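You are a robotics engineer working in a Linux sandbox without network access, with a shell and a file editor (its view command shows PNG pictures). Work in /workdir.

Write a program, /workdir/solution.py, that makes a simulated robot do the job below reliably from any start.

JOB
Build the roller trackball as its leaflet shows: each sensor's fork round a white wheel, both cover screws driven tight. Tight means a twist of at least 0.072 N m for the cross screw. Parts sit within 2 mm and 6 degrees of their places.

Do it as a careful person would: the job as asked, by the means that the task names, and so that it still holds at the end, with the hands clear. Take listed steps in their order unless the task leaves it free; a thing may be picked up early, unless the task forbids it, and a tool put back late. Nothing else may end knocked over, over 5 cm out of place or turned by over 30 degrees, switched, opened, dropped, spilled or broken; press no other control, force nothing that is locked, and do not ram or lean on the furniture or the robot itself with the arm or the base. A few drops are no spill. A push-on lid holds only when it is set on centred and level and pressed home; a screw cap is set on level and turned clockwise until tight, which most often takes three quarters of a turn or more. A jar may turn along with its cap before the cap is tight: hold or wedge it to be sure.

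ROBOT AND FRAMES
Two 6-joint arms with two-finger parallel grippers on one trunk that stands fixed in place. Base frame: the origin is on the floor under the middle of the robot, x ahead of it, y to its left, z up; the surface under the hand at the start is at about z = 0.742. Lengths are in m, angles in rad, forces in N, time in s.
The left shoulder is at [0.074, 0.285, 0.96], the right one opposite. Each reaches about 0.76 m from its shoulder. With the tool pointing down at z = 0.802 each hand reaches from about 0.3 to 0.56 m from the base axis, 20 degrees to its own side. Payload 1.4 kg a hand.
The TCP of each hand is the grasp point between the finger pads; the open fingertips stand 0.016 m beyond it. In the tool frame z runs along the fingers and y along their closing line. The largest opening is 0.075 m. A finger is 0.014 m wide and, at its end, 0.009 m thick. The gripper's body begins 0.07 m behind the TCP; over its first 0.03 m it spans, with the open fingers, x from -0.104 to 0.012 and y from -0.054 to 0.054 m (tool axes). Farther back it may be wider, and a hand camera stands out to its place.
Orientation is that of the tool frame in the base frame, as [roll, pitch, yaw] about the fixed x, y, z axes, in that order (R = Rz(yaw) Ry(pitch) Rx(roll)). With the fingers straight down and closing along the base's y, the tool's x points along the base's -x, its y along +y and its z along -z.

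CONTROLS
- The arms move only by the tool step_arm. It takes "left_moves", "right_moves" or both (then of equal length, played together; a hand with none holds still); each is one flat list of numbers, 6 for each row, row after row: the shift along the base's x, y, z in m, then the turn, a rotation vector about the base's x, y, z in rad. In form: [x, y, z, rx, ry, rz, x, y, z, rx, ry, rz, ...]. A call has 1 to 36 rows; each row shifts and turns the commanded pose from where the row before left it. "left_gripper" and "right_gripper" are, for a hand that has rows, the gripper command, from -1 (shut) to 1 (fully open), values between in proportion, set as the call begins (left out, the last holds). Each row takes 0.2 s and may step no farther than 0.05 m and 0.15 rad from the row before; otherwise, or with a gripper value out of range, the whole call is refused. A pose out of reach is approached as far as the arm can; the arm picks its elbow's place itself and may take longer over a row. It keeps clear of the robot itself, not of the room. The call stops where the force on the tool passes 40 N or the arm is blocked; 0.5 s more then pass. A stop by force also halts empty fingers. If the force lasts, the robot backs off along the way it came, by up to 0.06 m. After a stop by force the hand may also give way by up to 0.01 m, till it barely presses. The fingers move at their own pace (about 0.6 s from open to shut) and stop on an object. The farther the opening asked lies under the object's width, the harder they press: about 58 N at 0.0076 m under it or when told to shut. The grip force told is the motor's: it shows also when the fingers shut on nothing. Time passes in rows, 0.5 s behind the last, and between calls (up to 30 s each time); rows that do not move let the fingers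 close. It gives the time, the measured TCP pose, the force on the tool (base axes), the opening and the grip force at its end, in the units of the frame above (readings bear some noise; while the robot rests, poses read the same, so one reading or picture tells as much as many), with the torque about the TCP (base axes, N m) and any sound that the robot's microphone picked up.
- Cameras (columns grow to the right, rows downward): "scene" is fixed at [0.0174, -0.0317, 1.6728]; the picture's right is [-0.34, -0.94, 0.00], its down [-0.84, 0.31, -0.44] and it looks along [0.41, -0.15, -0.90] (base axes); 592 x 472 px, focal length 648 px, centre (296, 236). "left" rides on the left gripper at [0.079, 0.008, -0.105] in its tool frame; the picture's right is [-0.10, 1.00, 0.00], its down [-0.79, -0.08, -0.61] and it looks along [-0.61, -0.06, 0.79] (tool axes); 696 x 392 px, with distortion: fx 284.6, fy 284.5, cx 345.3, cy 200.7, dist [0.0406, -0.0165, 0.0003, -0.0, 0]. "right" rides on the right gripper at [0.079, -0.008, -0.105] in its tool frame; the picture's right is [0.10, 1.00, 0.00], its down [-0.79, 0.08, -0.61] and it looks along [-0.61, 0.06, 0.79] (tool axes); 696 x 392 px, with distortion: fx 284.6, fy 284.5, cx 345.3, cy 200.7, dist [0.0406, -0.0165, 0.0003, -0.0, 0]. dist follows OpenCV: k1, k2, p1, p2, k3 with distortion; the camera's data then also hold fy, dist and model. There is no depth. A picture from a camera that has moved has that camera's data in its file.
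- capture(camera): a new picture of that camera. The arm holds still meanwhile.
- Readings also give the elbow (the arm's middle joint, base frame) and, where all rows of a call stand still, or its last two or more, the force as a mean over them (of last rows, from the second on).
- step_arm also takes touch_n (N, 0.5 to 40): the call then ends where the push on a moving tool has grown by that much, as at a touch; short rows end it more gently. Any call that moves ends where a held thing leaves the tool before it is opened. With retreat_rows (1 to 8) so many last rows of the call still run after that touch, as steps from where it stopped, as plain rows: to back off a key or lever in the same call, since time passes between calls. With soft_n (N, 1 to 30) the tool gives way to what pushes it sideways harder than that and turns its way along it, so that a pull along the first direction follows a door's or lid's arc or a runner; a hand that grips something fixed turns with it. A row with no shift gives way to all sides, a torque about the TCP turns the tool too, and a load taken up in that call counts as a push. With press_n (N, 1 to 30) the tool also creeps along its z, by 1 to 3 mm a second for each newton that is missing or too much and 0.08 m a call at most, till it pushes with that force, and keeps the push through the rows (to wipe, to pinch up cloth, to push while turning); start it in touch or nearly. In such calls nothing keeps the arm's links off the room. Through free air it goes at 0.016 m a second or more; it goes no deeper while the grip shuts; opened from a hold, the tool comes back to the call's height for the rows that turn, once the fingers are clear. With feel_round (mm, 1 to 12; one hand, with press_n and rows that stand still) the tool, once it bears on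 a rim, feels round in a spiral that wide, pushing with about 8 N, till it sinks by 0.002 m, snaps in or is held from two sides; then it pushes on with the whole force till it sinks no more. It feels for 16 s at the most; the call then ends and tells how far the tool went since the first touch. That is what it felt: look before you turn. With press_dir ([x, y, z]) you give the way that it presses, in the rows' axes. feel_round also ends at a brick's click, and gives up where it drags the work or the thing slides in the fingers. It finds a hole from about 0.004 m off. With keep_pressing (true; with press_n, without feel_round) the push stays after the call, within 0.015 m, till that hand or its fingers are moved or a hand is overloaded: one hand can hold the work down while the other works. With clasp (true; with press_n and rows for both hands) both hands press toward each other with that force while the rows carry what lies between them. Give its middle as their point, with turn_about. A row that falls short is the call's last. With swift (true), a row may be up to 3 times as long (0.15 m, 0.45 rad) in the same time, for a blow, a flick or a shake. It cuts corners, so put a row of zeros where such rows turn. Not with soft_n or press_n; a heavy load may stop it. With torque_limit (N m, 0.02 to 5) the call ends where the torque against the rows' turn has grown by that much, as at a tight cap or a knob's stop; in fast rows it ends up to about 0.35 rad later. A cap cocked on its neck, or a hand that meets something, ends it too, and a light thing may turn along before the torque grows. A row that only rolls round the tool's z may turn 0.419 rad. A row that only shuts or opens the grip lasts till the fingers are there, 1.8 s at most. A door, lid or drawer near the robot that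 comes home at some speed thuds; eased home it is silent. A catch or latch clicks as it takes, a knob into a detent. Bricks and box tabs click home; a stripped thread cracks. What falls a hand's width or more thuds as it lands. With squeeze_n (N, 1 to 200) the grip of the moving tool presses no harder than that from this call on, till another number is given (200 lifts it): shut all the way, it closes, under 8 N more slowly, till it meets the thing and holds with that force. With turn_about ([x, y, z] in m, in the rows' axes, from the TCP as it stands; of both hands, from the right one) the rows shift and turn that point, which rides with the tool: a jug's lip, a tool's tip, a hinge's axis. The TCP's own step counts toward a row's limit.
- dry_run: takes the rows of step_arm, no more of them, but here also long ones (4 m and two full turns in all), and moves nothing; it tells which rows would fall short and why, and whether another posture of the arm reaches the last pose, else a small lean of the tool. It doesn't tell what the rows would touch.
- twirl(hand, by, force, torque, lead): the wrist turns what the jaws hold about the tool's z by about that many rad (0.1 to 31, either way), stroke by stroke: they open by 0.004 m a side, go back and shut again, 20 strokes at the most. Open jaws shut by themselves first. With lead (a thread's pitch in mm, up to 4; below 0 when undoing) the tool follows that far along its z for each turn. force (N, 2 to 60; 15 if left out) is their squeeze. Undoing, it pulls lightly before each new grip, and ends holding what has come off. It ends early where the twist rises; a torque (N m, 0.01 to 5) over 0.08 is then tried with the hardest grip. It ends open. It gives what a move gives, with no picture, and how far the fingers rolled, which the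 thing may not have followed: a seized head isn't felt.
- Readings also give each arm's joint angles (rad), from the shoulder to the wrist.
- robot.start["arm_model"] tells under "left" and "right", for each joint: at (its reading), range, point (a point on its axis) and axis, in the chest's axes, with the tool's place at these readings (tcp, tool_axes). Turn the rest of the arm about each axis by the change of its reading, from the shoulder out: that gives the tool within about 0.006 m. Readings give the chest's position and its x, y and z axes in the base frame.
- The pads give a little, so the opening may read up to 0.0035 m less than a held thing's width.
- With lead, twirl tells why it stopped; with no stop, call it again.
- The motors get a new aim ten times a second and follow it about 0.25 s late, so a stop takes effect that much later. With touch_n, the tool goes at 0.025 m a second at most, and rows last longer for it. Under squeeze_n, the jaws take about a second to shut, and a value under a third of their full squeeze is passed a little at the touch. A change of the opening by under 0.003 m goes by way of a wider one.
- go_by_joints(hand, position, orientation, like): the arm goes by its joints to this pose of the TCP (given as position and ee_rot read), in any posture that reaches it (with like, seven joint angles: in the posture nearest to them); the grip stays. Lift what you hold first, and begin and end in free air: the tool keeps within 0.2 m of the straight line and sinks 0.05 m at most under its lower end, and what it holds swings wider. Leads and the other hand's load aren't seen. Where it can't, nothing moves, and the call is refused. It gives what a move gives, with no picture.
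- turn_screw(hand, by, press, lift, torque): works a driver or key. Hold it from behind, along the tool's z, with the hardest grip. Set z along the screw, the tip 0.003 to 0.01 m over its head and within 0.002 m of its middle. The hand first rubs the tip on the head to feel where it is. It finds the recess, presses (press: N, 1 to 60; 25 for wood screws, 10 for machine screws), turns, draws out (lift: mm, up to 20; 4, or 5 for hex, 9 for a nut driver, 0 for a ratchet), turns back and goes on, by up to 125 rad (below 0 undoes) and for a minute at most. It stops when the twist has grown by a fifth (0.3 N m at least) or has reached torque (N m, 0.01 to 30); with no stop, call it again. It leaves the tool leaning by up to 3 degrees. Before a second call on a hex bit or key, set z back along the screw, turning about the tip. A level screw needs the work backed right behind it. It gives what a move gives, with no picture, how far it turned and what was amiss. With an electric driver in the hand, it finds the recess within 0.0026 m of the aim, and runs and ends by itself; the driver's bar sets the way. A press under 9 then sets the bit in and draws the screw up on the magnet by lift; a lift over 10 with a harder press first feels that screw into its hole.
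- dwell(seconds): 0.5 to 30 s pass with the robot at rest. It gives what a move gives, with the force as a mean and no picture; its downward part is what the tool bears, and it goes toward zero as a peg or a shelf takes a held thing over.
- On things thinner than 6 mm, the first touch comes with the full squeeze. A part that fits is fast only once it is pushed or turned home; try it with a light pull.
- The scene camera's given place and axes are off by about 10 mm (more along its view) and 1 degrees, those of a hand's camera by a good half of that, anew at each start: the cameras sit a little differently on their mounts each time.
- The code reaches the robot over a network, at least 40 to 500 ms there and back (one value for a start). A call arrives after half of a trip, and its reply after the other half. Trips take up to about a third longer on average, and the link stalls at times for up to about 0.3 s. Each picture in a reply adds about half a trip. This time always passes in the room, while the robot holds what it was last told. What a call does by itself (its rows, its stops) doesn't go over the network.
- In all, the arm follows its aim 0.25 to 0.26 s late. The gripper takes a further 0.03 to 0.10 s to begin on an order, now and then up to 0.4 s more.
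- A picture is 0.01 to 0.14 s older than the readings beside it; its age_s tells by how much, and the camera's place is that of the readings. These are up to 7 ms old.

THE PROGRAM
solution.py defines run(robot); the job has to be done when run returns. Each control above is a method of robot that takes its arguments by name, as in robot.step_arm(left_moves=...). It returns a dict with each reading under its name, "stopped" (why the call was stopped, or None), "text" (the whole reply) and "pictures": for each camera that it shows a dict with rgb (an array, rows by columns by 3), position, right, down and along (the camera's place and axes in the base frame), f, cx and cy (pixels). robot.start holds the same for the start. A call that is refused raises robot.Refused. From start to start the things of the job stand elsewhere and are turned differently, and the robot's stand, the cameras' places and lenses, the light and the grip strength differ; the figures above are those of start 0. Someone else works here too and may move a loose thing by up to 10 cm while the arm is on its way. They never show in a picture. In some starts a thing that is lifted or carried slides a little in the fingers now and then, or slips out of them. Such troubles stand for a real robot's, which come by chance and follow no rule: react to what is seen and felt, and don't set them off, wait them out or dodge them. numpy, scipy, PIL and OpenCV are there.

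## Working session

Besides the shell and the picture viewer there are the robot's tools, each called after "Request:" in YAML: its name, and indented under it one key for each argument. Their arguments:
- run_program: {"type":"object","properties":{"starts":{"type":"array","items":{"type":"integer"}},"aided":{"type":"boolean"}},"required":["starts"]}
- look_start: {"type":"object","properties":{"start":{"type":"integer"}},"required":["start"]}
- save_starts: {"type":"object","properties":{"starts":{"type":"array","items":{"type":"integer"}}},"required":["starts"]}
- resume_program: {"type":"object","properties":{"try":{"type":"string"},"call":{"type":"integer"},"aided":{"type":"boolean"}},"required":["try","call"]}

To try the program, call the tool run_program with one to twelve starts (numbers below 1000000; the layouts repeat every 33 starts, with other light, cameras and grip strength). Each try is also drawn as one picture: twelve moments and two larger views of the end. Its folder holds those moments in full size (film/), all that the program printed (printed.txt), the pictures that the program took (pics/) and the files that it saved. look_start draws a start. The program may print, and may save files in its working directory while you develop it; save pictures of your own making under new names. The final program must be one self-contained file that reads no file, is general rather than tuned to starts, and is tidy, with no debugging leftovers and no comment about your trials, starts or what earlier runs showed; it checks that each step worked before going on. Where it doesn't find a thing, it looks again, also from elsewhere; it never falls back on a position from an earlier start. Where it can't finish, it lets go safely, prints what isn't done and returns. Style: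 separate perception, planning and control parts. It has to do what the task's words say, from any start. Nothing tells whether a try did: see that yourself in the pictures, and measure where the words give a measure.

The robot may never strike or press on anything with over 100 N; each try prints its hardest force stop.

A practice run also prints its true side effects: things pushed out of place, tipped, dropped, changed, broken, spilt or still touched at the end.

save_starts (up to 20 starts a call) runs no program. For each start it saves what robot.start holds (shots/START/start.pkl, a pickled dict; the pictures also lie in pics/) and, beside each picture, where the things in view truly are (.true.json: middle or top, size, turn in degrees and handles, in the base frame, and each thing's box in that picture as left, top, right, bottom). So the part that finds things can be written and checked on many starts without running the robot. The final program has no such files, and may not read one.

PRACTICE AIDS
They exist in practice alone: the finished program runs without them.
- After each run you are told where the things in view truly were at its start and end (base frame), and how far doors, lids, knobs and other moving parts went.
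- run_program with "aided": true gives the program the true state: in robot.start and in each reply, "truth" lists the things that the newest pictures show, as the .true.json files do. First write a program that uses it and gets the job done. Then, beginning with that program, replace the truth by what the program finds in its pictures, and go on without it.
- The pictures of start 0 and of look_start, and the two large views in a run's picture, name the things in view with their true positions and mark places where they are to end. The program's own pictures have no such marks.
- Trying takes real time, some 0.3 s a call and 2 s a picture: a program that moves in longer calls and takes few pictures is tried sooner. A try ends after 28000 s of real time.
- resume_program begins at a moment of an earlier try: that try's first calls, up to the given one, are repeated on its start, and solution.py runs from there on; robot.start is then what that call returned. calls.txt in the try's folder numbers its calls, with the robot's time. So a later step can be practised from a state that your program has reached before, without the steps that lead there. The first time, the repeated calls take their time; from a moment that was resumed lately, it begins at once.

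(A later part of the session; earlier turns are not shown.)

```bash
cd /workdir; cat src/h_*.py src/i_*.py
```

```text
# ======================================================================================
# Planning
# ======================================================================================

class Trouble(Exception):
    """A step cannot go on as planned."""


def tool_down(x, y, z, yaw=0.0, pitch=0.0):
    """A tool's pose with the fingers down; a pitch (degrees) swings them away from the camera's side."""
    return flat(x, y, yaw * DEG, z) @ turn(y=np.pi - pitch * DEG)


def skin(pieces, spacing):
    """Points on the faces of convex pieces, about a spacing (mm) apart."""
    clouds = []
    for points, _ in pieces:
        for a, b, c in points[ConvexHull(points).simplices]:
            count = int(max(np.linalg.norm([a - b, b - c, c - a], axis=1)) / spacing * 1.5) + 1
            u, v = np.array([(i, j) for i in range(count + 1) for j in range(count + 1 - i)]).T / count
            clouds.append(a + np.outer(u, b - a) + np.outer(v, c - a))
    cloud = np.vstack([points for points, _ in pieces] + clouds)
    return cloud[np.unique(np.floor(cloud / spacing), axis=0, return_index=True)[1]] * MM


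@functools.lru_cache(maxsize=None)
def hand_skin(name, opening):
    """Points on a hand, its camera and its wrist, in the tool's frame, at an opening in mm."""
    pads = [box((-7, 6), (way * opening / 2, way * (opening / 2 + 6)), (-9, 15), "finger") for way in (1, -1)]
    fingers = finger_pieces(opening)
    camera = rod([(35 * np.sin(a) - 105, 35 * np.cos(a)) for a in np.linspace(-1.4, 1.4, 5)], "finger",
                 at=(79, 8 if name == "left" else -8), sides=8)
    body = [box((-104, 12), (-54, 54), (-100, -62), "finger"), box((-100, 45), (-60, 60), (-135, -100), "finger"),
            rod([(-200, 45), (-135, 45)], "finger", at=(-44, 0), sides=8), camera]
    return np.vstack([skin(pads + fingers[::2], 4), skin(fingers[1::2], 10), skin(body, 22)])


class Grip:
    """A way to hold a thing: the tool's pose in its frame, and its width between the pads."""

    def __init__(self, frame, width, opening, cost=0.0):
        self.frame, self.width, self.opening, self.cost = frame, width, opening, cost


def pinch(point, depth, yaw, pitch, tilt=0.0):
    """The tool's pose that pinches a point (mm), with the fingertips reaching a depth below it."""
    along = 15 - (depth - 5 * abs(np.sin(pitch * DEG))) / np.cos(pitch * DEG)
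    return spot(*point, yaw) @ turn(x=tilt * DEG) @ turn(y=np.pi - pitch * DEG) @ spot(1, 0, -along)


@functools.lru_cache(maxsize=None)
def grips_of(shape):
    """The grips from above on each kind of part."""
    pitches, round_about = (-10, 0, 10, 20, 30, 40), range(0, 360, 15)
    if shape in (ENCODER, IDLER):
        grips = [(pinch((0, 0, 0), 4.5, yaw, pitch, tilt), 11.6, 7, abs(tilt) / 40)
                 for yaw in (0, 180) for pitch in pitches for tilt in (-24, -12, 0, 12, 24)]
    elif shape is SENSOR:
        grips = [(pinch((0, 0, 27.9 - reach / 2), reach / 2, yaw, pitch), 16 if yaw % 180 else 9.6, 7, (11 - reach) / 5)
                 for yaw in range(0, 360, 90) for pitch in pitches for reach in (7.5, 11)]
    elif shape is BALL:
        grips = [(pinch((0, 0, 0), 8, yaw, pitch), 50.4, 12, 0) for yaw in round_about for pitch in pitches]
    elif shape is COVER:
        grips = [(pinch((0, 0, 28.2), 3.6, yaw, pitch), 57.8, 10, 1 - np.cos(4 * yaw * DEG))
                 for yaw in round_about for pitch in pitches[:-1]]
    elif shape is SCREW:
        grips = [(pinch((0, 0, -2), 4, yaw, pitch), 9, 8, 0) for yaw in round_about for pitch in pitches]
    else:
        grips = [(pinch((*hole, 34.5), 5.5, yaw, pitch), 14, 10, 2 - 2 * abs(np.cos((yaw - 45) * DEG)))
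                 for hole in SCREW_HOLES for yaw in round_about for pitch in pitches[:-1]]
    return [Grip(frame, width * MM, (width + margin) * MM, cost) for frame, width, margin, cost in grips]


def symmetries_of(shape):
    """The turns of a part that make no difference to how it sits."""
    spins = [turn(x=tilt * DEG) for tilt in (-24, -12, 0, 12, 24)]
    if shape in (ENCODER, IDLER):
        return spins + [turn(z=np.pi) @ spin for spin in spins if shape is IDLER]
    return [turn(z=yaw * DEG) for yaw in range(0, 360, {BALL: 15, SCREW: 15, COVER: 180}.get(shape, 360))]


class Planner:
    """Judges poses by reach and clearance, and chooses grips and ways."""

    ROOM = 14 * MM
    HOVER = 35 * MM
    SCREW_REACH = 0.37

    def __init__(self, world, survey):
        self.world, self.survey = world, survey

    def clearance(self, points, skipped=()):
        """For each set of points, the least distance from the table and from the things on it."""
        cloud = points.reshape(-1, 3)
        heights = self.survey.heights[CHART.cells(cloud)]
        gaps = np.minimum((cloud[:, 2] - TABLE - heights) * np.where(heights > 0.04, 0.35, 1), self.ROOM)
        low = np.flatnonzero(cloud[:, 2] < TABLE + 0.09)
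        for thing in self.world.things.values():
            if not isinstance(thing.root(), Hand) and thing not in skipped and thing.carrier not in skipped:
                gaps[low] = np.minimum(gaps[low], thing.shape.gap(apply(inverse(thing.where()), cloud[low]), self.ROOM))
        return gaps.reshape(points.shape[:-1]).min(-1)

    def reach_cost(self, hand, joints):
        """Grows toward the joints' limits and toward the robot's own stand; infinite beyond them."""
        read = hand.read_of(joints)
        leeway, costs = hand.chain.leeway(read), np.full(joints.shape[:-1], np.inf)
        within = leeway > 0.06
        points = apply(hand.chain.tool_at(read[within]), hand_skin(hand.name, 75)[::-4][:110])
        stand = np.maximum(points[..., 0] - 0.17, points[..., 2] - 0.862).min(-1)
        costs[within] = (np.maximum(0.3 - leeway[within], 0) / 0.15) ** 2 \
            + np.where(stand > 0.008, (np.maximum(0.025 - stand, 0) / 0.012) ** 2, np.inf)
        return costs

    def ease(self, hand, tools, lift=HOVER):
        """The cost of reaching each of some tool poses from a height above it."""
        costs = self.reach_cost(hand, hand.chain.solve(tools))
        within = np.isfinite(costs)
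        costs[within] = np.maximum(costs[within], self.reach_cost(hand, hand.chain.solve(shift(z=lift) @ tools[within])))
        return costs + (1 + tools[..., 2, 2]) * 8

    def room_cost(self, hand, tool, grip, thing):
        """The cost of the narrow places round a hand that takes or leaves a thing."""
        cloud = np.vstack([hand_skin(hand.name, round(width / MM)) for width in (grip.width, grip.opening)])
        room = self.clearance(apply(np.array([tool, shift(z=12 * MM) @ tool]), cloud), (thing,)).min()
        return (max(7 * MM - room, 0) / (3.5 * MM)) ** 2 + 8 * (room < 0.3 * MM) if room > -1.2 * MM else np.inf

    def takings(self, thing, hands=HANDS):
        """The (cost, hand, grip) by which a thing can be taken, or the grip that holds it now."""
        if isinstance(thing.carrier, Hand):
            return [(0.0, thing.carrier, Grip(inverse(thing.frame), thing.grip.width, thing.grip.opening))]
        grips = grips_of(thing.shape)
        tools = thing.where() @ np.array([grip.frame for grip in grips])
        found = [(cost + grip.cost + self.room_cost(hand, tool, grip, thing), hand, grip)
                 for hand in (self.world.hands[name] for name in hands)
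                 for cost, tool, grip in zip(self.ease(hand, tools), tools, grips) if cost < 12]
        return [taking for taking in found if np.isfinite(taking[0])]

    def transfer(self, thing, seats, extra=0.0, lift=HOVER, hands=HANDS):
        """The best (cost, hand, grip, seat's index) for bringing a thing to one of some seats."""
        seats = np.array(seats)
        options = [(cost, hand, grip, index) for taking, hand, grip in self.takings(thing, hands)
                   for index, cost in enumerate(taking + extra + self.ease(hand, seats @ grip.frame, lift)) if cost < np.inf]
        best = (np.inf, None, None, None)
        for cost, hand, grip, index in sorted(options, key=lambda option: option[0])[:400]:
            if cost < best[0] - 0.3:
                cost += self.room_cost(hand, seats[index] @ grip.frame, grip, thing)
                best = min(best, (cost, hand, grip, index), key=lambda option: option[0])
        return best

    def free_poses(self, thing, places, yaws, margin):
        """The level poses, of some places and yaws, at which a thing has bare table under and round it."""
        free = self.survey.bare & (self.survey.heights == 0)
        for other in self.world.things.values():
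            if other.carrier is None and other is not thing:
                free &= ~footprint(other)
        low, high = thing.shape.corners.min(0) - margin, thing.shape.corners.max(0) + margin
        base = np.array([(x, y, 0) for x in np.linspace(low[0], high[0], 17) for y in np.linspace(low[1], high[1], 17)])
        poses = np.array([flat(*place, yaw) for place in places for yaw in yaws])
        return poses[free[CHART.cells(apply(poses, base))].all(1)]

    def relay(self, thing, seat):
        """Where to stand a part down so that it can be taken anew by a grip that suits its seat."""
        places = itertools.product(np.arange(0.26, 0.47, 0.025), np.arange(-0.36, 0.15, 0.025))
        poses = self.free_poses(thing, places, np.arange(0, 360, 30) * DEG, 20 * MM)
        onward = np.full(len(poses), np.inf)
        for hand, grip in itertools.product(self.world.hands.values(), grips_of(thing.shape)):
            cost = grip.cost + self.ease(hand, (seat @ grip.frame)[None])[0]
            if cost < 6 and len(poses):
                cost += self.room_cost(hand, seat @ grip.frame, grip, thing)
                onward = np.minimum(onward, cost + self.ease(hand, poses @ grip.frame))
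        if not np.isfinite(onward).any():
            raise Trouble(f"no place to regrip the {thing.name}")
        return poses, onward + np.linalg.norm(poses[:, :2, 3] - thing.where()[:2, 3], axis=1) * 2

    def fitting_costs(self, thing, seat, moves):
        """The cost of bringing a part to its seat, for each of some ways in which the housing may be moved."""
        costs = np.full(len(moves), np.inf)
        takings = sorted(self.takings(thing), key=lambda taking: taking[0])
        for name in HANDS:
            hand, options = self.world.hands[name], []
            for cost, _, grip in [taking for taking in takings if taking[1] is hand][:16]:
                for symmetry in symmetries_of(thing.shape):
                    tool = seat @ symmetry @ grip.frame
                    options.append((cost + self.room_cost(hand, tool, grip, thing), tool))
            for cost, tool in sorted(options, key=lambda option: option[0])[:30]:
                open_to_gain = cost < costs
                costs[open_to_gain] = np.minimum(costs[open_to_gain], cost + self.ease(hand, moves[open_to_gain] @ tool))
        return costs

    def stations(self, housing, groups):
        """Poses for the housing, its own first, and what the job costs at each; groups are (parts, seats)."""
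        here = housing.where()
        places = [here[:2, 3], *itertools.product(np.arange(0.27, 0.42, 0.02), np.arange(-0.26, 0.0, 0.02))]
        poses = self.free_poses(housing, places, yaw_of(here) + np.arange(0, 360, 15) * DEG, 5 * MM)
        poses = np.array([here] + [here @ turn(z=k * np.pi / 2) for k in (1, 2, 3)] + list(poses[::1 + len(poses) // 400]))
        costs = np.where(self.screw_reach(poses) > self.SCREW_REACH, 2.0, 0.0)
        for parts, seats in groups:
            table = [[np.minimum(self.fitting_costs(part, here @ seat, poses @ inverse(here)), 8 if part.shape is SENSOR else 50)
                      for seat in seats] for part in parts]
            costs += np.min([sum(row[index] for row, index in zip(table, order))
                             for order in itertools.permutations(range(len(seats)), len(parts))], 0)
        return poses, costs

    def screw_reach(self, poses):
        """How far the farther screw is from the right arm's base, for poses of the housing."""
        holes = apply(poses, np.c_[SCREW_HOLES, (0, 0)] * MM)
        return np.linalg.norm((holes - self.world.hands["right"].chain.base)[..., :2], axis=-1).max(-1)

    def vantage(self, place):
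        """The hand, and its pose, for a close look at a place."""
        sights = [(x, z, yaw, pitch) for x in (0, 35, 70) for z in (60, 95, 130) for yaw in range(0, 360, 30)
                  for pitch in (-10, 10, 30)]
        tools = np.array([tool_down(*place, yaw, pitch) @ spot(-x, 0, -z) for x, z, yaw, pitch in sights])
        options = [(cost + z / 25 + x / 70 + 0.5 * (hand.name == "left"), hand, tool) for hand in self.world.hands.values()
                   for cost, tool, (x, z, _, _) in zip(self.ease(hand, tools, 0), tools, sights) if cost < np.inf]
        for _, hand, tool in sorted(options, key=lambda option: option[0]):
            if self.clearance(apply(tool, hand_skin(hand.name, 75))) > 0.9 * self.ROOM:
                return hand, tool
        raise Trouble("a place is out of sight")

    def lifted(self, hand, joints, height):
        """Joint angles that raise the tool, drawing it in toward the shoulder where the reach needs it."""
        tool = hand.chain.tool_at(joints)
        inward = unit((hand.chain.base - tool[:3, 3]) * [1, 1, 0])
        tries = hand.chain.solve(np.array([pose(height * (UP + share * inward)) @ tool for share in (0, 0.4, 0.8, 1.4)]))
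        return tries[(self.reach_cost(hand, tries) + [0, 0.5, 1, 1.5]).argmin()]

    def way(self, hand, goal):
        """Joint angles to pass through, from where a hand is to a goal, clear of everything."""
        start, opening = hand.joints(), round(hand.opening / MM)
        cloud = [hand_skin(hand.name, opening)[::2]]
        cloud += [apply(thing.frame, thing.shape.points[::1 + len(thing.shape.points) // 150])
                  for thing in self.world.things.values() if thing.carrier is hand]
        home = hand.chain.solve(pose(hand.chain.base) @ turn(z=(start[0] + goal[0]) / 2) @ tool_down(0.29, 0, 0.93))
        home[5] = (start[5] + goal[5]) / 2
        best, least = None, np.inf
        for height, detour in itertools.chain(itertools.product((0, 0.03, 0.06, 0.1), [[]]), [(0.04, [home])]):
            stations = [start, self.lifted(hand, start, height), *detour, self.lifted(hand, goal, height), goal] \
                if height else [start, goal]
            path = np.vstack([np.linspace(a, b, 3 + int(np.abs(b - a).max() / 0.06)) for a, b in zip(stations, stations[1:])])
            room = self.clearance(apply(hand.chain.tool_at(path), np.vstack(cloud)))
            allowed = min(room[0], room[-1], self.ROOM)
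            cost = 20 * height + len(detour) + np.maximum(allowed - room, 0).max() / (2 * MM) \
                + 100 * np.isinf(self.reach_cost(hand, path[2:-1])).any() + 100 * (room.min() < min(allowed, 2 * MM) - MM)
            if cost < least:
                best, least = stations[1:], cost
            if least <= 20 * (height + 0.03):
                break
        if least > 100:
            raise Trouble(f"no clear way for the {hand.name} hand")
        return best


# ======================================================================================
# Control
# ======================================================================================

def eased(count):
    """Shares of a way, from just after its start to its end, that begin and end gently."""
    return (1 - np.cos(np.pi * np.arange(1, count + 1) / count)) / 2


class Arm:
    """Moves one soft arm: it leads each joint by its friction, and learns that friction as it goes."""

    STIFFNESS = np.array([80, 80, 80, 10, 10, 10])
    BANDS = np.array([9, 26.5, 16, 13.5, 15, 12.3]) * 1e-3
    SCATTER = np.array([2.0, 3.0, 3.5, 3.0, 2.0, 2.0]) * 1e-3

    def __init__(self, robot, world, name):
        self.robot, self.world, self.name = robot, world, name
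        self.hand, self.chain = world.hands[name], world.hands[name].chain
        self.command = self.chain.tool_at(self.hand.read)
        self.adrift = False
        self.friction = np.c_[[0, -4e-3, -2.5e-3, -2e-3, 0, 0], self.BANDS]
        self.friction_spread = np.array([np.diag([3e-3, 0.2 * band]) ** 2 for band in self.BANDS])

    def call(self, control, **arguments):
        """Runs one of the robot's controls and takes in its readings."""
        reply = getattr(self.robot, control)(**arguments)
        for hand in self.world.hands.values():
            hand.note(reply)
        return reply

    def let_drift(self):
        """Notes that the robot has moved the commanded pose by itself."""
        self.command, self.adrift = self.chain.tool_at(self.hand.read), True

    def send(self, commands, **options):
        """Commands a row of joint readings, as steps of the tool."""
        rows = []
        for goal in self.chain.tool_at(np.array(commands)):
            gap = gap_between(self.command, goal)
            count = int(max(np.linalg.norm(gap[:3]) / 0.049, np.linalg.norm(gap[3:]) / 0.147)) + 1
            rows += [gap / count] * count
            self.command = goal
        for first in range(0, len(rows), 36):
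            reply = self.call("step_arm", **{self.name + "_moves": np.concatenate(rows[first:first + 36]).tolist()}, **options)
            reason = reply["stopped"] or next((key for key in reply if "out of reach" in key), None)
            if reason:
                self.let_drift()
                raise Trouble(reason)

    def follow(self, path, push=0.0, opening=None):
        """Takes the joints along a path of true angles, pushes down at its end, and leaves them slack."""
        at, reads = self.hand.read, self.hand.read_of(np.array(path))
        ways, commands = np.zeros(6), []
        for read, (centre, band) in zip(reads, self.friction.T + self.loaded(reads)):
            moving = np.abs(read - at) > 4e-4
            ways, at = np.where(moving, np.sign(read - at), ways), np.where(moving, read, at)
            commands.append(at + centre + ways * band)
        if push:
            load = -push * self.chain.jacobian(path[-1])[2] / self.STIFFNESS
            commands += [commands[-1] + load / 2, commands[-1] + load]
        commands += [commands[-1]] * 2 + [at + centre]
        self.send(np.clip(commands, *self.chain.limits.T), **self.jaws(opening))
        if not push and not self.adrift:
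            self.learn(ways, at - self.hand.read)

    def loaded(self, reads):
        """How the arm's weight shifts and widens the friction of the shoulder and the elbow."""
        tools, points, axes = self.chain.forward(reads)
        masses = np.stack([points[:, 2], points[:, 3], tools[:, :3] @ [-0.03, 0, -0.1, 1]], 1)
        loads = np.zeros((len(reads), 1, 6))
        for joint, usual in ((1, 0.8), (2, 0.4)):
            loads[:, 0, joint] = np.abs(np.cross(axes[:, joint, None], masses - points[:, joint, None])[..., 2] @ [1, 0.8, 1]) - usual
        return loads * [[-6e-3], [26e-3]]

    def learn(self, ways, lags):
        for joint in np.flatnonzero(ways):
            slope = np.array([1, ways[joint]])
            spread = self.friction_spread[joint] + np.diag([1.0e-3, 0.5e-3]) ** 2
            gain = spread @ slope / (slope @ spread @ slope + self.SCATTER[joint] ** 2)
            self.friction[joint] += gain * np.clip(lags[joint], -8e-3, 8e-3)
            self.friction_spread[joint] = spread - np.outer(gain, slope @ spread)

    def jaws(self, opening):
        return {} if opening is None else {self.name + "_gripper": float(np.clip(opening / 0.0375 - 1, -1, 1))}

    def set_jaws(self, opening, **options):
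        self.send([self.chain.solve(self.command)] * 2, **self.jaws(opening), **options)

    def swing(self, stations, opening=None):
        """Moves by the joints through some stations."""
        stations = np.array([self.hand.joints(), *stations])
        places = self.chain.tool_at(stations)[:, :3, 3]
        rows = np.maximum(np.linalg.norm(np.diff(places, axis=0), axis=1) / 0.026,
                          np.abs(np.diff(stations, axis=0)).max(1) / 0.085) + 0.1
        marks = np.r_[0, np.cumsum(rows)]
        shares = eased(int(marks[-1]) + 3) * marks[-1]
        self.follow(np.array([np.interp(shares, marks, column) for column in stations.T]).T, opening=opening)

    def line(self, goals, pace, start=None):
        """Joint angles along straight lines through some poses of the tool."""
        poses = [self.hand.where() if start is None else start]
        for goal in goals:
            gap = gap_between(poses[-1], goal)
            count = int(max(np.linalg.norm(gap[:3]) / pace, np.linalg.norm(gap[3:]) / (8 * pace))) + 2
            poses += [moved_by(poses[-1], gap * share) for share in eased(count)]
        path = self.chain.solve(np.array(poses[1:]))
        if self.chain.leeway(self.hand.read_of(path)).min() < -0.02:
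            raise Trouble(f"the {self.name} hand cannot reach that far")
        return list(path)

    def slide(self, *goals, pace=6 * MM, push=0.0):
        self.follow(self.line(goals, pace), push)

    def rise(self, height, pace=6 * MM):
        self.slide(shift(z=height) @ self.hand.where(), pace=pace)

    def resync(self):
        """Makes the commanded pose known again; the hand has to be in free air."""
        tool = self.chain.tool_at(self.hand.read)
        self.call("go_by_joints", hand=self.name, position=tool[:3, 3].tolist(),
                  orientation=Rotation.from_matrix(tool[:3, :3]).as_euler("xyz").tolist())
        self.command, self.adrift = tool, False
        self.set_jaws(None)

    def misfit(self, goal, point, size):
        """The weighted error at a point of the tool, and how each joint changes it."""
        tool, weights = self.hand.where(), np.array([1, 1, 1, 0.6 * size, 0.6 * size, size])
        slopes = adjoint(pose(-tool[:3, :3] @ point)) @ self.chain.jacobian(self.hand.joints())
        return weights * gap_between(tool @ pose(point), goal @ pose(point)), weights[:, None] * slopes

    def trim(self, goal, point, size, tolerance, landing=False):
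        """Works off a small error with as few joints as will do; for a landing the shoulder is left to finish it."""
        for patience in np.linspace(1, 2.4, 12):
            error, slopes = self.misfit(goal, point, size)
            if landing:
                aside = np.eye(6) - np.outer(unit(slopes[:, 1]), unit(slopes[:, 1]))
                error, slopes = aside @ error, aside @ slopes
            if np.linalg.norm(error) < tolerance * patience:
                return
            steps = [np.linalg.lstsq(slopes * used, error, rcond=1e-3)[0]
                     for used in itertools.product((0, 1), (0,) if landing else (0, 1), *[(0, 1)] * 4) if any(used)]
            scatter = (0.6 * self.SCATTER * np.linalg.norm(slopes, axis=0)) ** 2
            step = min(steps, key=lambda step: np.sum((error - slopes @ step) ** 2) + scatter @ (np.abs(step) > 1e-9)
                       + (8 * MM) ** 2 * step @ step)
            self.follow([self.hand.joints() + step])

    def poised(self, goal, height):
        """The pose from which the shoulder alone brings the tool down by a height to a goal."""
        joints = self.chain.solve(goal)
        joints[1] += height / self.chain.jacobian(joints)[2, 1]
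        return self.chain.tool_at(joints)

    def land(self, goal, point, depth, push):
        """Lowers the tool by the shoulder alone to the height of a goal, then straight on by a depth."""
        error, slopes = self.misfit(goal, point, 0)
        path = [self.hand.joints() + np.eye(6)[1] * share * error[2] / slopes[2, 1] for share in eased(5)]
        rim = self.chain.tool_at(path[-1])
        self.follow(path + [path[-1]] + self.line([shift(z=-depth) @ rim], 1.5 * MM, rim), push)

    def view(self):
        return View(self.hand, Picture(self.robot.capture(camera=self.name)["pictures"][self.name], self.hand.gain))
```

```bash
cd /workdir; cat src/j_*.py src/k_*.py; cat dev/harness.py dev/trailer.py dev/build.sh tmp/x_screw.py
```

```text
class Missing(Trouble):
    """A thing is not where it was believed to be."""

    def __init__(self, thing):
        super().__init__(f"the {thing.name} is not where it was expected")
        thing.lost = True


class Handler:
    """The skills that the steps of the job are made of: looking, taking, fitting and laying down."""

    OUTLOOKS = dict(right=[(0.25, -0.34, 0.97, 0, -14), (0.33, -0.34, 0.97, 0, 0), (0.41, -0.34, 0.97, 0, 17),
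                           (0.41, -0.13, 0.97, 0, 17), (0.33, -0.13, 0.96, 0, 0), (0.25, -0.13, 0.97, 0, -14)],
                    left=[(0.25, 0.12, 0.97, 0, -14), (0.33, 0.12, 0.96, 0, 0), (0.41, 0.12, 0.97, 0, 17)])
    PARKS = dict(left=tool_down(0.25, 0.42, 0.98, 20), right=tool_down(0.25, -0.45, 0.98, -20))
    IN_JAWS = np.array([0.6 * MM, 0.15 * MM, 0.6 * MM, 0.4 * DEG, 0.6 * DEG, 0.4 * DEG])
    SLIPPED = np.array([3 * MM, 0.3 * MM, 3 * MM, 1 * DEG, 5 * DEG, 1 * DEG])
    COCKED = np.array([0.6 * MM, 0.3 * MM, 0.6 * MM, 10 * DEG, 4 * DEG, 0.4 * DEG])
    IN_SEAT = np.array([1.2 * MM, 1.2 * MM, 1.0 * MM, 1.5 * DEG, 1.5 * DEG, 2 * DEG])

    def __init__(self, robot):
        self.world = World(robot.start)
        self.things = self.world.things
        self.survey = Survey(self.world)
        self.planner = Planner(self.world, self.survey)
        self.arms = {name: Arm(robot, self.world, name) for name in HANDS}

    def held_by(self, arm):
        return next((thing for thing in self.things.values() if thing.carrier is arm.hand), None)

    def travel(self, arm, goal, opening=None):
        """Takes a hand to a pose by a clear way."""
        if arm.adrift:
            arm.swing([self.planner.lifted(arm.hand, arm.hand.joints(), 0.05)])
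            arm.resync()
        arm.swing(self.planner.way(arm.hand, arm.chain.solve(goal)), opening)

    def park(self, arm):
        if np.linalg.norm(gap_between(arm.hand.where(), self.PARKS[arm.name])[:3]) > 0.04:
            self.travel(arm, self.PARKS[arm.name], None if self.held_by(arm) else 0.075)

    def use(self, hand):
        """The arm of a hand, once the other arm is out of its way."""
        self.park(next(arm for arm in self.arms.values() if arm.hand is not hand))
        return self.arms[hand.name]

    def look_around(self):
        """Surveys the table with both hand cameras; returns the names of the large things not seen."""
        views = []
        for name, outlooks in self.OUTLOOKS.items():
            arm = self.use(self.world.hands[name])
            for outlook in outlooks:
                goal = arm.chain.tool_at(arm.hand.true_of(arm.chain.solve(tool_down(*outlook))))
                self.travel(arm, goal, None if self.held_by(arm) else 0.075)
                views.append(arm.view())
        return self.survey.take_in(views)

    def look(self, arm, wanted=None):
        """Takes a picture and learns from the things on the table that it shows; one of them has to show."""
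        view = arm.view()
        self.world.age(view)
        lying = [thing for thing in self.things.values() if thing.carrier is None and not thing.lost]
        for thing in sorted(lying, key=lambda thing: thing is wanted):
            if thing is wanted:
                if not self.world.observe(view, thing, least=0.4):
                    raise Missing(thing)
            elif thing in self.survey.wanted and view.shows(apply(thing.where(), thing.shape.points)).mean() > 0.45:
                self.world.observe(view, thing, least=0.53)
        return view

    def locate(self, arm, thing):
        """Looks at a thing that lies on the table or on another thing."""
        view = self.look(arm, thing.root())
        if thing.carrier and not self.world.inspect(view, thing, self.IN_SEAT):
            raise Missing(thing)

    def check_held(self, view, thing, fresh=False):
        """Measures how a thing sits in the jaws; once that is known, only a clear slip changes the belief."""
        pivot, believed = inverse(thing.frame) @ spot(0, 0, 11), inverse(view.camera()) @ thing.where()

        def match(spread, start=None):
            return self.world.match(view, thing, adjoint(pivot) @ np.diag(spread ** 2) @ adjoint(pivot).T, start)

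        if thing.shape is SCREW:
            fit = max((match(self.COCKED, believed @ pivot @ turn(x=sideways * DEG, y=forward * DEG) @ inverse(pivot))
                       for sideways in (0, -6, 6, -12, 12, -18, 18) for forward in (0, -10, 10)), key=lambda fit: fit.count)
        else:
            near, far = match(self.IN_JAWS), match(self.SLIPPED)
            fit = far if far.count > 1.35 * near.count and far.share > 0.5 else near
        if fit.share < 0.3:
            raise Trouble(f"the {thing.name} does not sit in the hand as expected")
        step = step_of(inverse(believed) @ fit.frame)
        if fresh or step @ fit.information @ step > 80:
            thing.frame = thing.frame @ nudge(step)

    def take(self, hand, thing, grip, lift=Planner.HOVER):
        """Picks a thing up, and checks that it is in the hand."""
        arm = self.use(hand)
        if thing.carrier is None:
            self.world.loosen(thing, [1 * MM, 1 * MM, 0, 0, 0, 0.5 * DEG])
        self.travel(arm, shift(z=Planner.HOVER) @ thing.where() @ grip.frame, grip.opening)
        self.locate(arm, thing)
        arm.slide(shift(z=14 * MM) @ thing.where() @ grip.frame, thing.where() @ grip.frame)
        self.locate(arm, thing)
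        arm.trim(thing.where() @ grip.frame, np.array([0, 0, 11 * MM]), 20 * MM, 0.35 * MM if thing.shape is SCREW else 0.6 * MM)
        base = thing.root()
        arm.set_jaws(0, squeeze_n=200)
        if not -4.5 * MM < hand.opening - grip.width < 2 * MM:
            arm.set_jaws(grip.opening)
            arm.rise(Planner.HOVER)
            raise Trouble(f"the jaws did not close on the {thing.name} as expected")
        # The jaws centre and square what they close on.
        offset = step_of(inverse(hand.where()) @ thing.where() @ grip.frame) * [1, 0, 1, 0, 1, thing.shape in (COVER, HOUSING)]
        thing.carrier, thing.frame, thing.grip = hand, nudge(offset) @ inverse(grip.frame), grip
        if base is not thing:
            self.world.loosen(base, [1 * MM, 1 * MM, 0, 0, 0, 0.5 * DEG])
        arm.slide(shift(z=8 * MM) @ hand.where(), shift(z=lift) @ hand.where())
        self.check_held(arm.view(), thing, fresh=True)

    def release(self, arm, thing, carrier):
        """Opens the jaws and lifts the hand off a thing."""
        arm.set_jaws(thing.grip.opening)
        if carrier is None:
            thing.frame, thing.carrier = levelled(thing.where(), LYING_DRIVER if thing.shape is DRIVER else np.eye(4)), None
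            self.world.set_down(thing, 2 * MM)
        else:
            thing.hand_over(carrier)
        arm.slide(shift(z=14 * MM) @ arm.hand.where(), shift(z=Planner.HOVER) @ arm.hand.where())

    def lay_down(self, thing, place):
        """Sets a held thing down on the table, and looks where it has come to lie."""
        arm = self.use(thing.carrier)
        self.travel(arm, shift(z=0.05 if thing.shape is HOUSING else Planner.HOVER) @ place @ inverse(thing.frame))
        self.check_held(self.look(arm), thing)
        goal = place @ inverse(thing.frame)
        arm.slide(shift(z=4 * MM) @ goal)
        arm.slide(shift(z=-1 * MM) @ goal, pace=1.5 * MM, push=1.0)
        self.release(arm, thing, None)
        self.locate(arm, thing)

    def insert(self, thing, seat, entry, lift, push):
        """Lowers a held part into its seat in the housing; it meets the seat's rim at a height over it."""
        arm, housing = self.use(thing.carrier), self.things["housing"]
        size = np.ptp(thing.shape.corners, axis=0)[:2].max() / 2

        def goal(height):
            return shift(z=height) @ housing.where() @ seat @ inverse(thing.frame)

        def above_seat():
            return (inverse(housing.where() @ seat) @ thing.where())[2, 3]

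        self.travel(arm, goal(lift))
        self.check_held(self.look(arm, housing), thing)
        depth = min(entry + 0.5 * MM, 4.5 * MM)
        for attempt in range(7):
            tip = apply(thing.frame, [0, 0, thing.shape.corners[:, 2].min()])
            aside = spot(*(0.6 * np.sqrt(attempt) * np.array([np.cos(2.4 * attempt), np.sin(2.4 * attempt)])), 0)
            arm.slide(*[goal(entry + 8 * MM)][:attempt == 0], arm.poised(aside @ goal(entry), 3.5 * MM))
            self.check_held(self.look(arm, None if thing.shape is COVER else housing), thing)
            arm.trim(aside @ goal(entry), tip, size, 0.35 * MM, landing=True)
            arm.land(aside @ goal(entry), tip, depth, 1.0)
            self.world.loosen(housing, [0.7 * MM, 0.7 * MM, 0, 0, 0, 0.5 * DEG])
            if above_seat() < max(entry - 0.45 * depth, 1.8 * MM):
                arm.slide(shift(z=-above_seat() - 1 * MM) @ arm.hand.where(), pace=2 * MM, push=push)
                if above_seat() < max(0.25 * entry, 1.6 * MM):
                    self.release(arm, thing, housing)
                    thing.frame = seat
                    return
            arm.rise((lift if thing.shape is COVER else entry + 5 * MM) - above_seat())
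            self.check_held(self.look(arm, housing), thing)
        arm.rise(lift - above_seat())
        raise Trouble(f"the {thing.name} does not go into its seat")


class Job(Handler):
    """The steps of the leaflet."""

    # For each kind of part: the height over its seat at which it meets the rim, and the height it comes from.
    ENTRIES = {ENCODER: (3.2 * MM, 0.03), IDLER: (3.2 * MM, 0.03), SENSOR: (10.4 * MM, 0.035), BALL: (1.5 * MM, 0.045),
               COVER: (3.2 * MM, 0.055), SCREW: (6 * MM, 0.035)}

    def steps(self):
        return [("find the parts", self.find_parts),
                ("place the housing", self.place_housing),
                ("fit the first encoder roller", lambda: self.fit_one_of("encoder roller", ENCODER_SEATS)),
                ("fit the second encoder roller", lambda: self.fit_one_of("encoder roller", ENCODER_SEATS)),
                ("fit the idler roller", lambda: self.fit_one_of("idler roller", [IDLER_SEAT])),
                ("fit the first sensor", lambda: self.fit_one_of("sensor", SENSOR_SEATS)),
                ("fit the second sensor", lambda: self.fit_one_of("sensor", SENSOR_SEATS)),
                ("set the ball in", lambda: self.fit_one_of("ball", [BALL_SEAT])),
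                ("put the cover on", self.close)]

    def named(self, kind):
        return [thing for name, thing in self.things.items() if name.startswith(kind)]

    def find_parts(self):
        unseen = self.look_around()
        if unseen:
            raise Trouble("cannot see the " + " and the ".join(unseen))
        rest = self.things["rest"]
        rest.shape = REST
        for name, shape, frame in zip(("encoder roller 1", "encoder roller 2", "idler roller", "screw 1", "screw 2"),
                                      (ENCODER, ENCODER, IDLER, SCREW, SCREW), ROLLER_RESTS + SCREW_RESTS):
            self.things.setdefault(name, Thing(name, shape, frame, rest))
        self.survey.chart()
        self.find_small(["ball"], BALL, self.survey.blobs(RED, 0.03, (1100, 3200)))
        self.find_small(["sensor 1", "sensor 2"], SENSOR, self.survey.blobs(GREEN, 0.022, (50, 800)))
        self.survey.chart()

    def find_small(self, names, shape, places):
        """Takes a close look at some places until the named things are found."""
        names = [name for name in names if name not in self.things]
        for place in places[:7]:
            if not names:
                return
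            if any(np.linalg.norm((thing.where()[:3, 3] - place)[:2]) < 15 * MM for thing in self.things.values()):
                continue
            try:
                hand, tool = self.planner.vantage(place)
            except Trouble:
                continue
            arm = self.use(hand)
            self.travel(arm, tool, 0.075)
            view = self.look(arm)
            fit = self.survey.identify(view, shape, place, [shift(z=0.03 * (shape is BALL))])
            if fit.share > 0.55:
                frame = view.camera() @ fit.frame
                thing = Thing(names.pop(0), shape, pose(frame[:3, 3]) if shape is BALL else levelled(frame))
                self.world.set_down(thing)
                self.world.observe(view, thing)
        if names:
            raise Trouble("cannot find the " + " and the ".join(names))

    def place_housing(self):
        """Turns and shifts the housing, where that brings its seats within easier reach."""
        housing = self.things["housing"]
        groups = [(self.named("encoder roller"), ENCODER_SEATS), (self.named("idler roller"), [IDLER_SEAT]),
                  (self.named("sensor"), SENSOR_SEATS)]
        for _ in range(3):
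            poses, costs = self.planner.stations(housing, groups)
            cost, hand, grip, index = self.planner.transfer(housing, poses, costs, 0.05)
            if cost + 5 > costs[0]:
                return
            self.take(hand, housing, grip, 0.05)
            self.lay_down(housing, poses[index])
            if costs[index] < costs.min() + 5:
                return

    def fit_one_of(self, kind, seats):
        """Brings one of the loose parts of a kind to one of the empty seats."""
        housing = self.things["housing"]
        parts = [part for part in self.named(kind) if part.carrier is not housing]
        seats = [seat for seat in seats if not any(
            part.carrier is housing and np.linalg.norm((part.frame - seat)[:3, 3]) < 8 * MM for part in self.named(kind))]
        entry, lift = self.ENTRIES[parts[0].shape]
        turns = np.array(symmetries_of(parts[0].shape))

        def plan(part, seat):
            return self.planner.transfer(part, housing.where() @ seat @ turns, lift=lift)

        costs = np.array([[min(plan(part, seat)[0], 30) for seat in seats] for part in parts])
        order = min(itertools.permutations(range(len(seats))), key=lambda order: costs[range(len(parts)), order].sum())
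        first = min(range(len(parts)), key=lambda k: (not isinstance(parts[k].carrier, Hand), costs[k, order[k]]))
        part, seat = parts[first], seats[order[first]]
        if part.shape is SENSOR and costs[first, order[first]] > 9:
            self.regrip(part, housing.where() @ seat)
        if not isinstance(part.carrier, Hand):
            _, hand, grip, _ = self.feasible(plan(part, seat), part)
            self.take(hand, part, grip)
        self.insert(part, seat @ turns[self.feasible(plan(part, seat), part)[3]], entry, lift, 4.0)
        self.locate(self.arms[self.nearest_hand(part)], part)

    def close(self):
        """Puts the cover on; from then on the housing and all that is in it count as one thing."""
        self.fit_one_of("cover", [COVER_SEAT])
        housing = self.things["housing"]
        self.survey.wanted.remove(self.things["cover"])
        for part in [part for part in self.things.values() if part.carrier is housing]:
            del self.things[part.name]
        housing.shape = CLOSED

    def nearest_hand(self, thing):
        return min(HANDS, key=lambda name: np.linalg.norm((self.world.hands[name].where() - thing.where())[:3, 3]))

    @staticmethod
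    def feasible(plan, thing):
        if not np.isfinite(plan[0]):
            raise Trouble(f"there is no room or reach to move the {thing.name}")
        return plan

    def regrip(self, part, seat):
        """Stands a part down where it can be taken by a grip that suits its seat."""
        poses, onward = self.planner.relay(part, seat)
        _, hand, grip, index = self.feasible(self.planner.transfer(part, poses, onward), part)
        if part.carrier is not hand:
            self.take(hand, part, grip)
        self.lay_down(part, poses[index])


"""Dev wrapper: logs replies and fits, checkpoints each step, resumes from a checkpoint."""
import pickle,time,traceback,io,numpy as np,os
def dump(g,obj,f):
    shapes={id(v):k for k,v in g.items() if isinstance(v,g['Shape'])}
    class P(pickle.Pickler):
        def persistent_id(s,o):
            if isinstance(o,g['Shape']) and id(o) in shapes: return 'g:'+shapes[id(o)]
            if isinstance(o,type) and g.get(o.__name__) is o and o.__module__==g['Shape'].__module__: return 'g:'+o.__name__
            if isinstance(o,Tap): return 'robot'
            if isinstance(o,g['View']): return 'none'
    P(f,protocol=4).dump(obj)
def load(g,f,robot=None):
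    class U(pickle.Unpickler):
        def persistent_load(s,k): return robot if k=='robot' else None if k=='none' else g[k[2:]]
    return U(f).load()
class Tap:
    def __init__(s,robot,calls=0): s.robot=robot;s.start=robot.start;s.Refused=robot.Refused;s.calls=calls;s.log=[];s.pics=0;s.t=0
    def __getattr__(s,n):
        def f(**k):
            r=getattr(s.robot,n)(**k);s.calls+=1;s.t=r.get('time',s.t)
            if n=='capture': s.pics+=1
            s.log.append((s.calls,n,k,r))
            if n not in('capture','step_arm') or r.get('stopped'): say(f"#{s.calls} {n}: {r.get('stopped')} "+str({a:b for a,b in r.items() if not a.startswith(('left_','right_','chest')) and a not in('text','pictures','stopped','truth')})[:500])
            return r
        return f
OUT=[]
def say(*a): OUT.append(' '.join(map(str,a)));open('trace.txt','a').write(OUT[-1]+'\n')
def watch(g,tap,fits):
    np.set_printoptions(precision=1,suppress=True,linewidth=200);MM=1e-3;DEG=np.pi/180
    def six(v): return '['+' '.join(f'{x:.1f}' for x in v/np.array([MM]*3+[DEG]*3))+']'
    g['six']=six;g['say']=say
    W=g['World'];A=g['Arm'];H=g['Handler']
    def wrap(C,n,after,before=None):
        o=getattr(C,n);o=getattr(o,'orig',o)
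        def f(*a,**k):
            b=before(*a,**k) if before else None
            try: r=o(*a,**k)
            except Exception:
                if n=='check_held': after(None,b,*a,**k)
                raise
            after(r,b,*a,**k);return r
        f.orig=o;setattr(C,n,f)
    last={};recent=[]
    def m(r,b,s,view,thing,spread,start=None):
        recent.append(r);back=g['inverse'](view.camera());last.update(fit=r,guess=back@thing.where(),bodies=s.bodies(view,thing),up=back[:3,2],spread=spread)
    wrap(W,'match',m)
    def note(kind):
        def f(r,b,s,view,thing,*a,**k):
            F=last['fit'];c=getattr(view,'call',0)
            say(f"  #{c} {kind} {thing.name} {'ok' if r else 'FAIL'} {F.share:.2f} n{F.count:.0f} {six(g['step_of'](g['inverse'](last['guess'])@F.frame))}")
            keep(view,thing,F.frame)
        return f
    def keep(view,thing,frame):
            fits.append(dict(call=getattr(view,'call',0),name=thing.name,shape=thing.shape,frame=frame,guess=last['guess'],spread=last['spread'],up=last['up'],bodies=[(x if x is not view.jaws and len(x.pieces)!=5 else ('jaws',float(np.abs(x.pieces[0][0][:,1]).min()*2+.1)),y) for x,y in last['bodies']],gain=view.hand.gain,hand=view.hand.name))
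    wrap(W,'observe',note('obs'));wrap(W,'inspect',note('ins'))
    def held(r,b,s,view,thing,*a,**k):
        d=g['step_of'](b[1]@thing.frame@g['inverse'](b[0])@g['inverse'](b[1]));say(f"  #{view.call} held {thing.name} "+' | '.join(f'{x.share:.2f} n{x.count:.0f}' for x in (recent[-2:] if thing.shape is not g['SCREW'] else [max(recent[-21:],key=lambda f:f.count)]))+(f' -> {six(d)}' if np.abs(d).max()>1e-9 else ''));keep(view,thing,g['inverse'](view.camera())@thing.where())
    wrap(H,'check_held',held,lambda s,view,thing,*a,**k:(thing.frame,g['spot'](0,0,-11)))
    wrap(A,'view',lambda r,b,s:setattr(r,'call',tap.calls))
    def fo(r,b,s,path,push=0.,opening=None):
        e=g['gap_between'](s.chain.tool_at(path[-1]),s.hand.where());say(f"  #{tap.calls} {s.name[0]} move{len(path)}{' push' if push else ''} err {six(e)} at {s.hand.where()[:3,3]/MM}")
    wrap(A,'follow',fo)
    wrap(A,'set_jaws',lambda r,b,s,o,**k:say(f"  #{tap.calls} jaws {o} -> {s.hand.opening/MM:.1f} {tap.log[-1][3].get(s.name+'_finger_force')}N"))
    def rel(s,arm,thing,carrier): 
        if carrier is not None: say(f"  release {thing.name} at {six(g['step_of'](g['inverse'](carrier.where())@thing.where()))}")
    wrap(H,'release',lambda *a,**k:0,rel)
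    wrap(H,'take',lambda *a,**k:0,lambda s,hand,thing,grip,*a,**k:say(f"  take {thing.name} {hand.name} tool z {(thing.where()@grip.frame)[:3,2].round(2).tolist()} x {(thing.where()@grip.frame)[:3,0].round(2).tolist()}"))
    wrap(g['Survey'],'identify',lambda r,b,s,view,shape,place,*a:say(f'  #{view.call} identify {place/MM} {r.share:.2f} n{r.count:.0f}'))
def run(g,robot,resume=None,stop=99,extra=None,skip=()):
    t0=time.time();fits=[];first=0;i=-1;name=''
    if resume:
        calls=int(os.path.basename(resume).split('_')[2][:-4]);first=int(os.path.basename(resume).split('_')[1])
        tap=Tap(robot,calls);job=load(g,open(resume,'rb'),tap);job.survey.views=[]
    else: tap=Tap(robot);job=g['Job'](tap)
    watch(g,tap,fits)
    try:
        for i,(name,step) in enumerate(job.steps()):
            if i<first or i in skip: continue
            with open(f'ck_{i}_{tap.calls}.pkl','wb') as f: dump(g,job,f)
            if i>=stop: break
            say(f'== {i} {name} (call {tap.calls}, t {tap.t:.0f}, real {time.time()-t0:.0f})')
            (job.attempt(name,step) if hasattr(job,'attempt') else step())
        else:
            with open(f'ck_{max(i+1,first)}_{tap.calls}.pkl','wb') as f: dump(g,job,f)
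        if extra: exec(open(extra).read(),dict(g,job=job,tap=tap))
        print(f'reached the end: {tap.calls} calls, {tap.pics} pictures, t {tap.t:.0f}, real {time.time()-t0:.0f}')
    except Exception as e:
        say(traceback.format_exc());print('FAILED in',i,name,repr(e)[:200],'call',tap.calls)
    finally:
        with open('end.pkl','wb') as f: dump(g,job,f)
        with open('fits.pkl','wb') as f: dump(g,fits,f)
        import cv2
        for c,n,k,r in tap.log:
            for p in r.get('pictures',{}).values(): p['rgb']=cv2.imencode('.png',p['rgb'])[1] if p['rgb'].ndim==3 else p['rgb']
        pickle.dump(([{k:v for k,v in tap.start.items()}],tap.log),open('log.pkl','wb'))


# ---- development only ----
import sys as _sys
_sys.path.insert(0, "/workdir/dev")
import harness as _harness
def run(robot):
    _harness.run(globals(), robot, **_DEV)
#!/bin/bash
# usage: dev/build.sh 'dict(resume=...,stop=...)'   (no argument: dev build from the start)
cd /workdir; cat src/[a-y]_*.py dev/trailer.py > solution.py; echo "_DEV = ${1:-dict()}" >> solution.py; python -m py_compile solution.py && python -m pyflakes solution.py 2>/dev/null | grep -v "import" | head
housing=job.things['housing']
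for k,hole in enumerate(SCREW_HOLES):
    part=job.things[f'screw {k+1}'];turns=np.array(symmetries_of(SCREW));seat=spot(*hole,64.8)
    plan=lambda:job.planner.transfer(part,housing.where()@seat@spot(0,0,-6)@turns,lift=.035)
    _,hand,grip,_=plan();job.take(hand,part,grip);arm=job.use(hand);seat=seat@turns[plan()[3]]
    goal=lambda h:shift(z=h)@housing.where()@seat@inverse(part.frame)
    rel=lambda:six(step_of(inverse(housing.where()@seat)@part.where()))
    job.travel(arm,goal(.03));job.check_held(job.look(arm,housing),part)
    tip=apply(part.frame,[0,0,-.02])
    arm.slide(goal(8*MM),arm.poised(goal(0),3.5*MM));job.check_held(job.look(arm,housing),part)
    arm.trim(goal(0),tip,.005,.25*MM,landing=True);arm.land(goal(0),tip,4*MM,1.);say('landed',rel())
    job.look(arm,housing);say('seen',rel())
    arm.slide(shift(z=-6*MM)@arm.hand.where(),pace=2*MM,push=3.);say('pushed',rel())
    job.look(arm,housing);say('seen',rel())
    if k==1:
        r=arm.call('twirl',hand=arm.name,by=6.3,force=10,lead=0.8);say(r['text']);arm.let_drift();say('twirled',rel())
    else: arm.set_jaws(grip.opening)
    part.hand_over(housing)
    arm.slide(shift(z=14*MM)@arm.hand.where(),shift(z=35*MM)@arm.hand.where())
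    v=job.look(arm,housing);job.world.inspect(v,part,job.IN_SEAT*2,0.1);say('after',rel())
```

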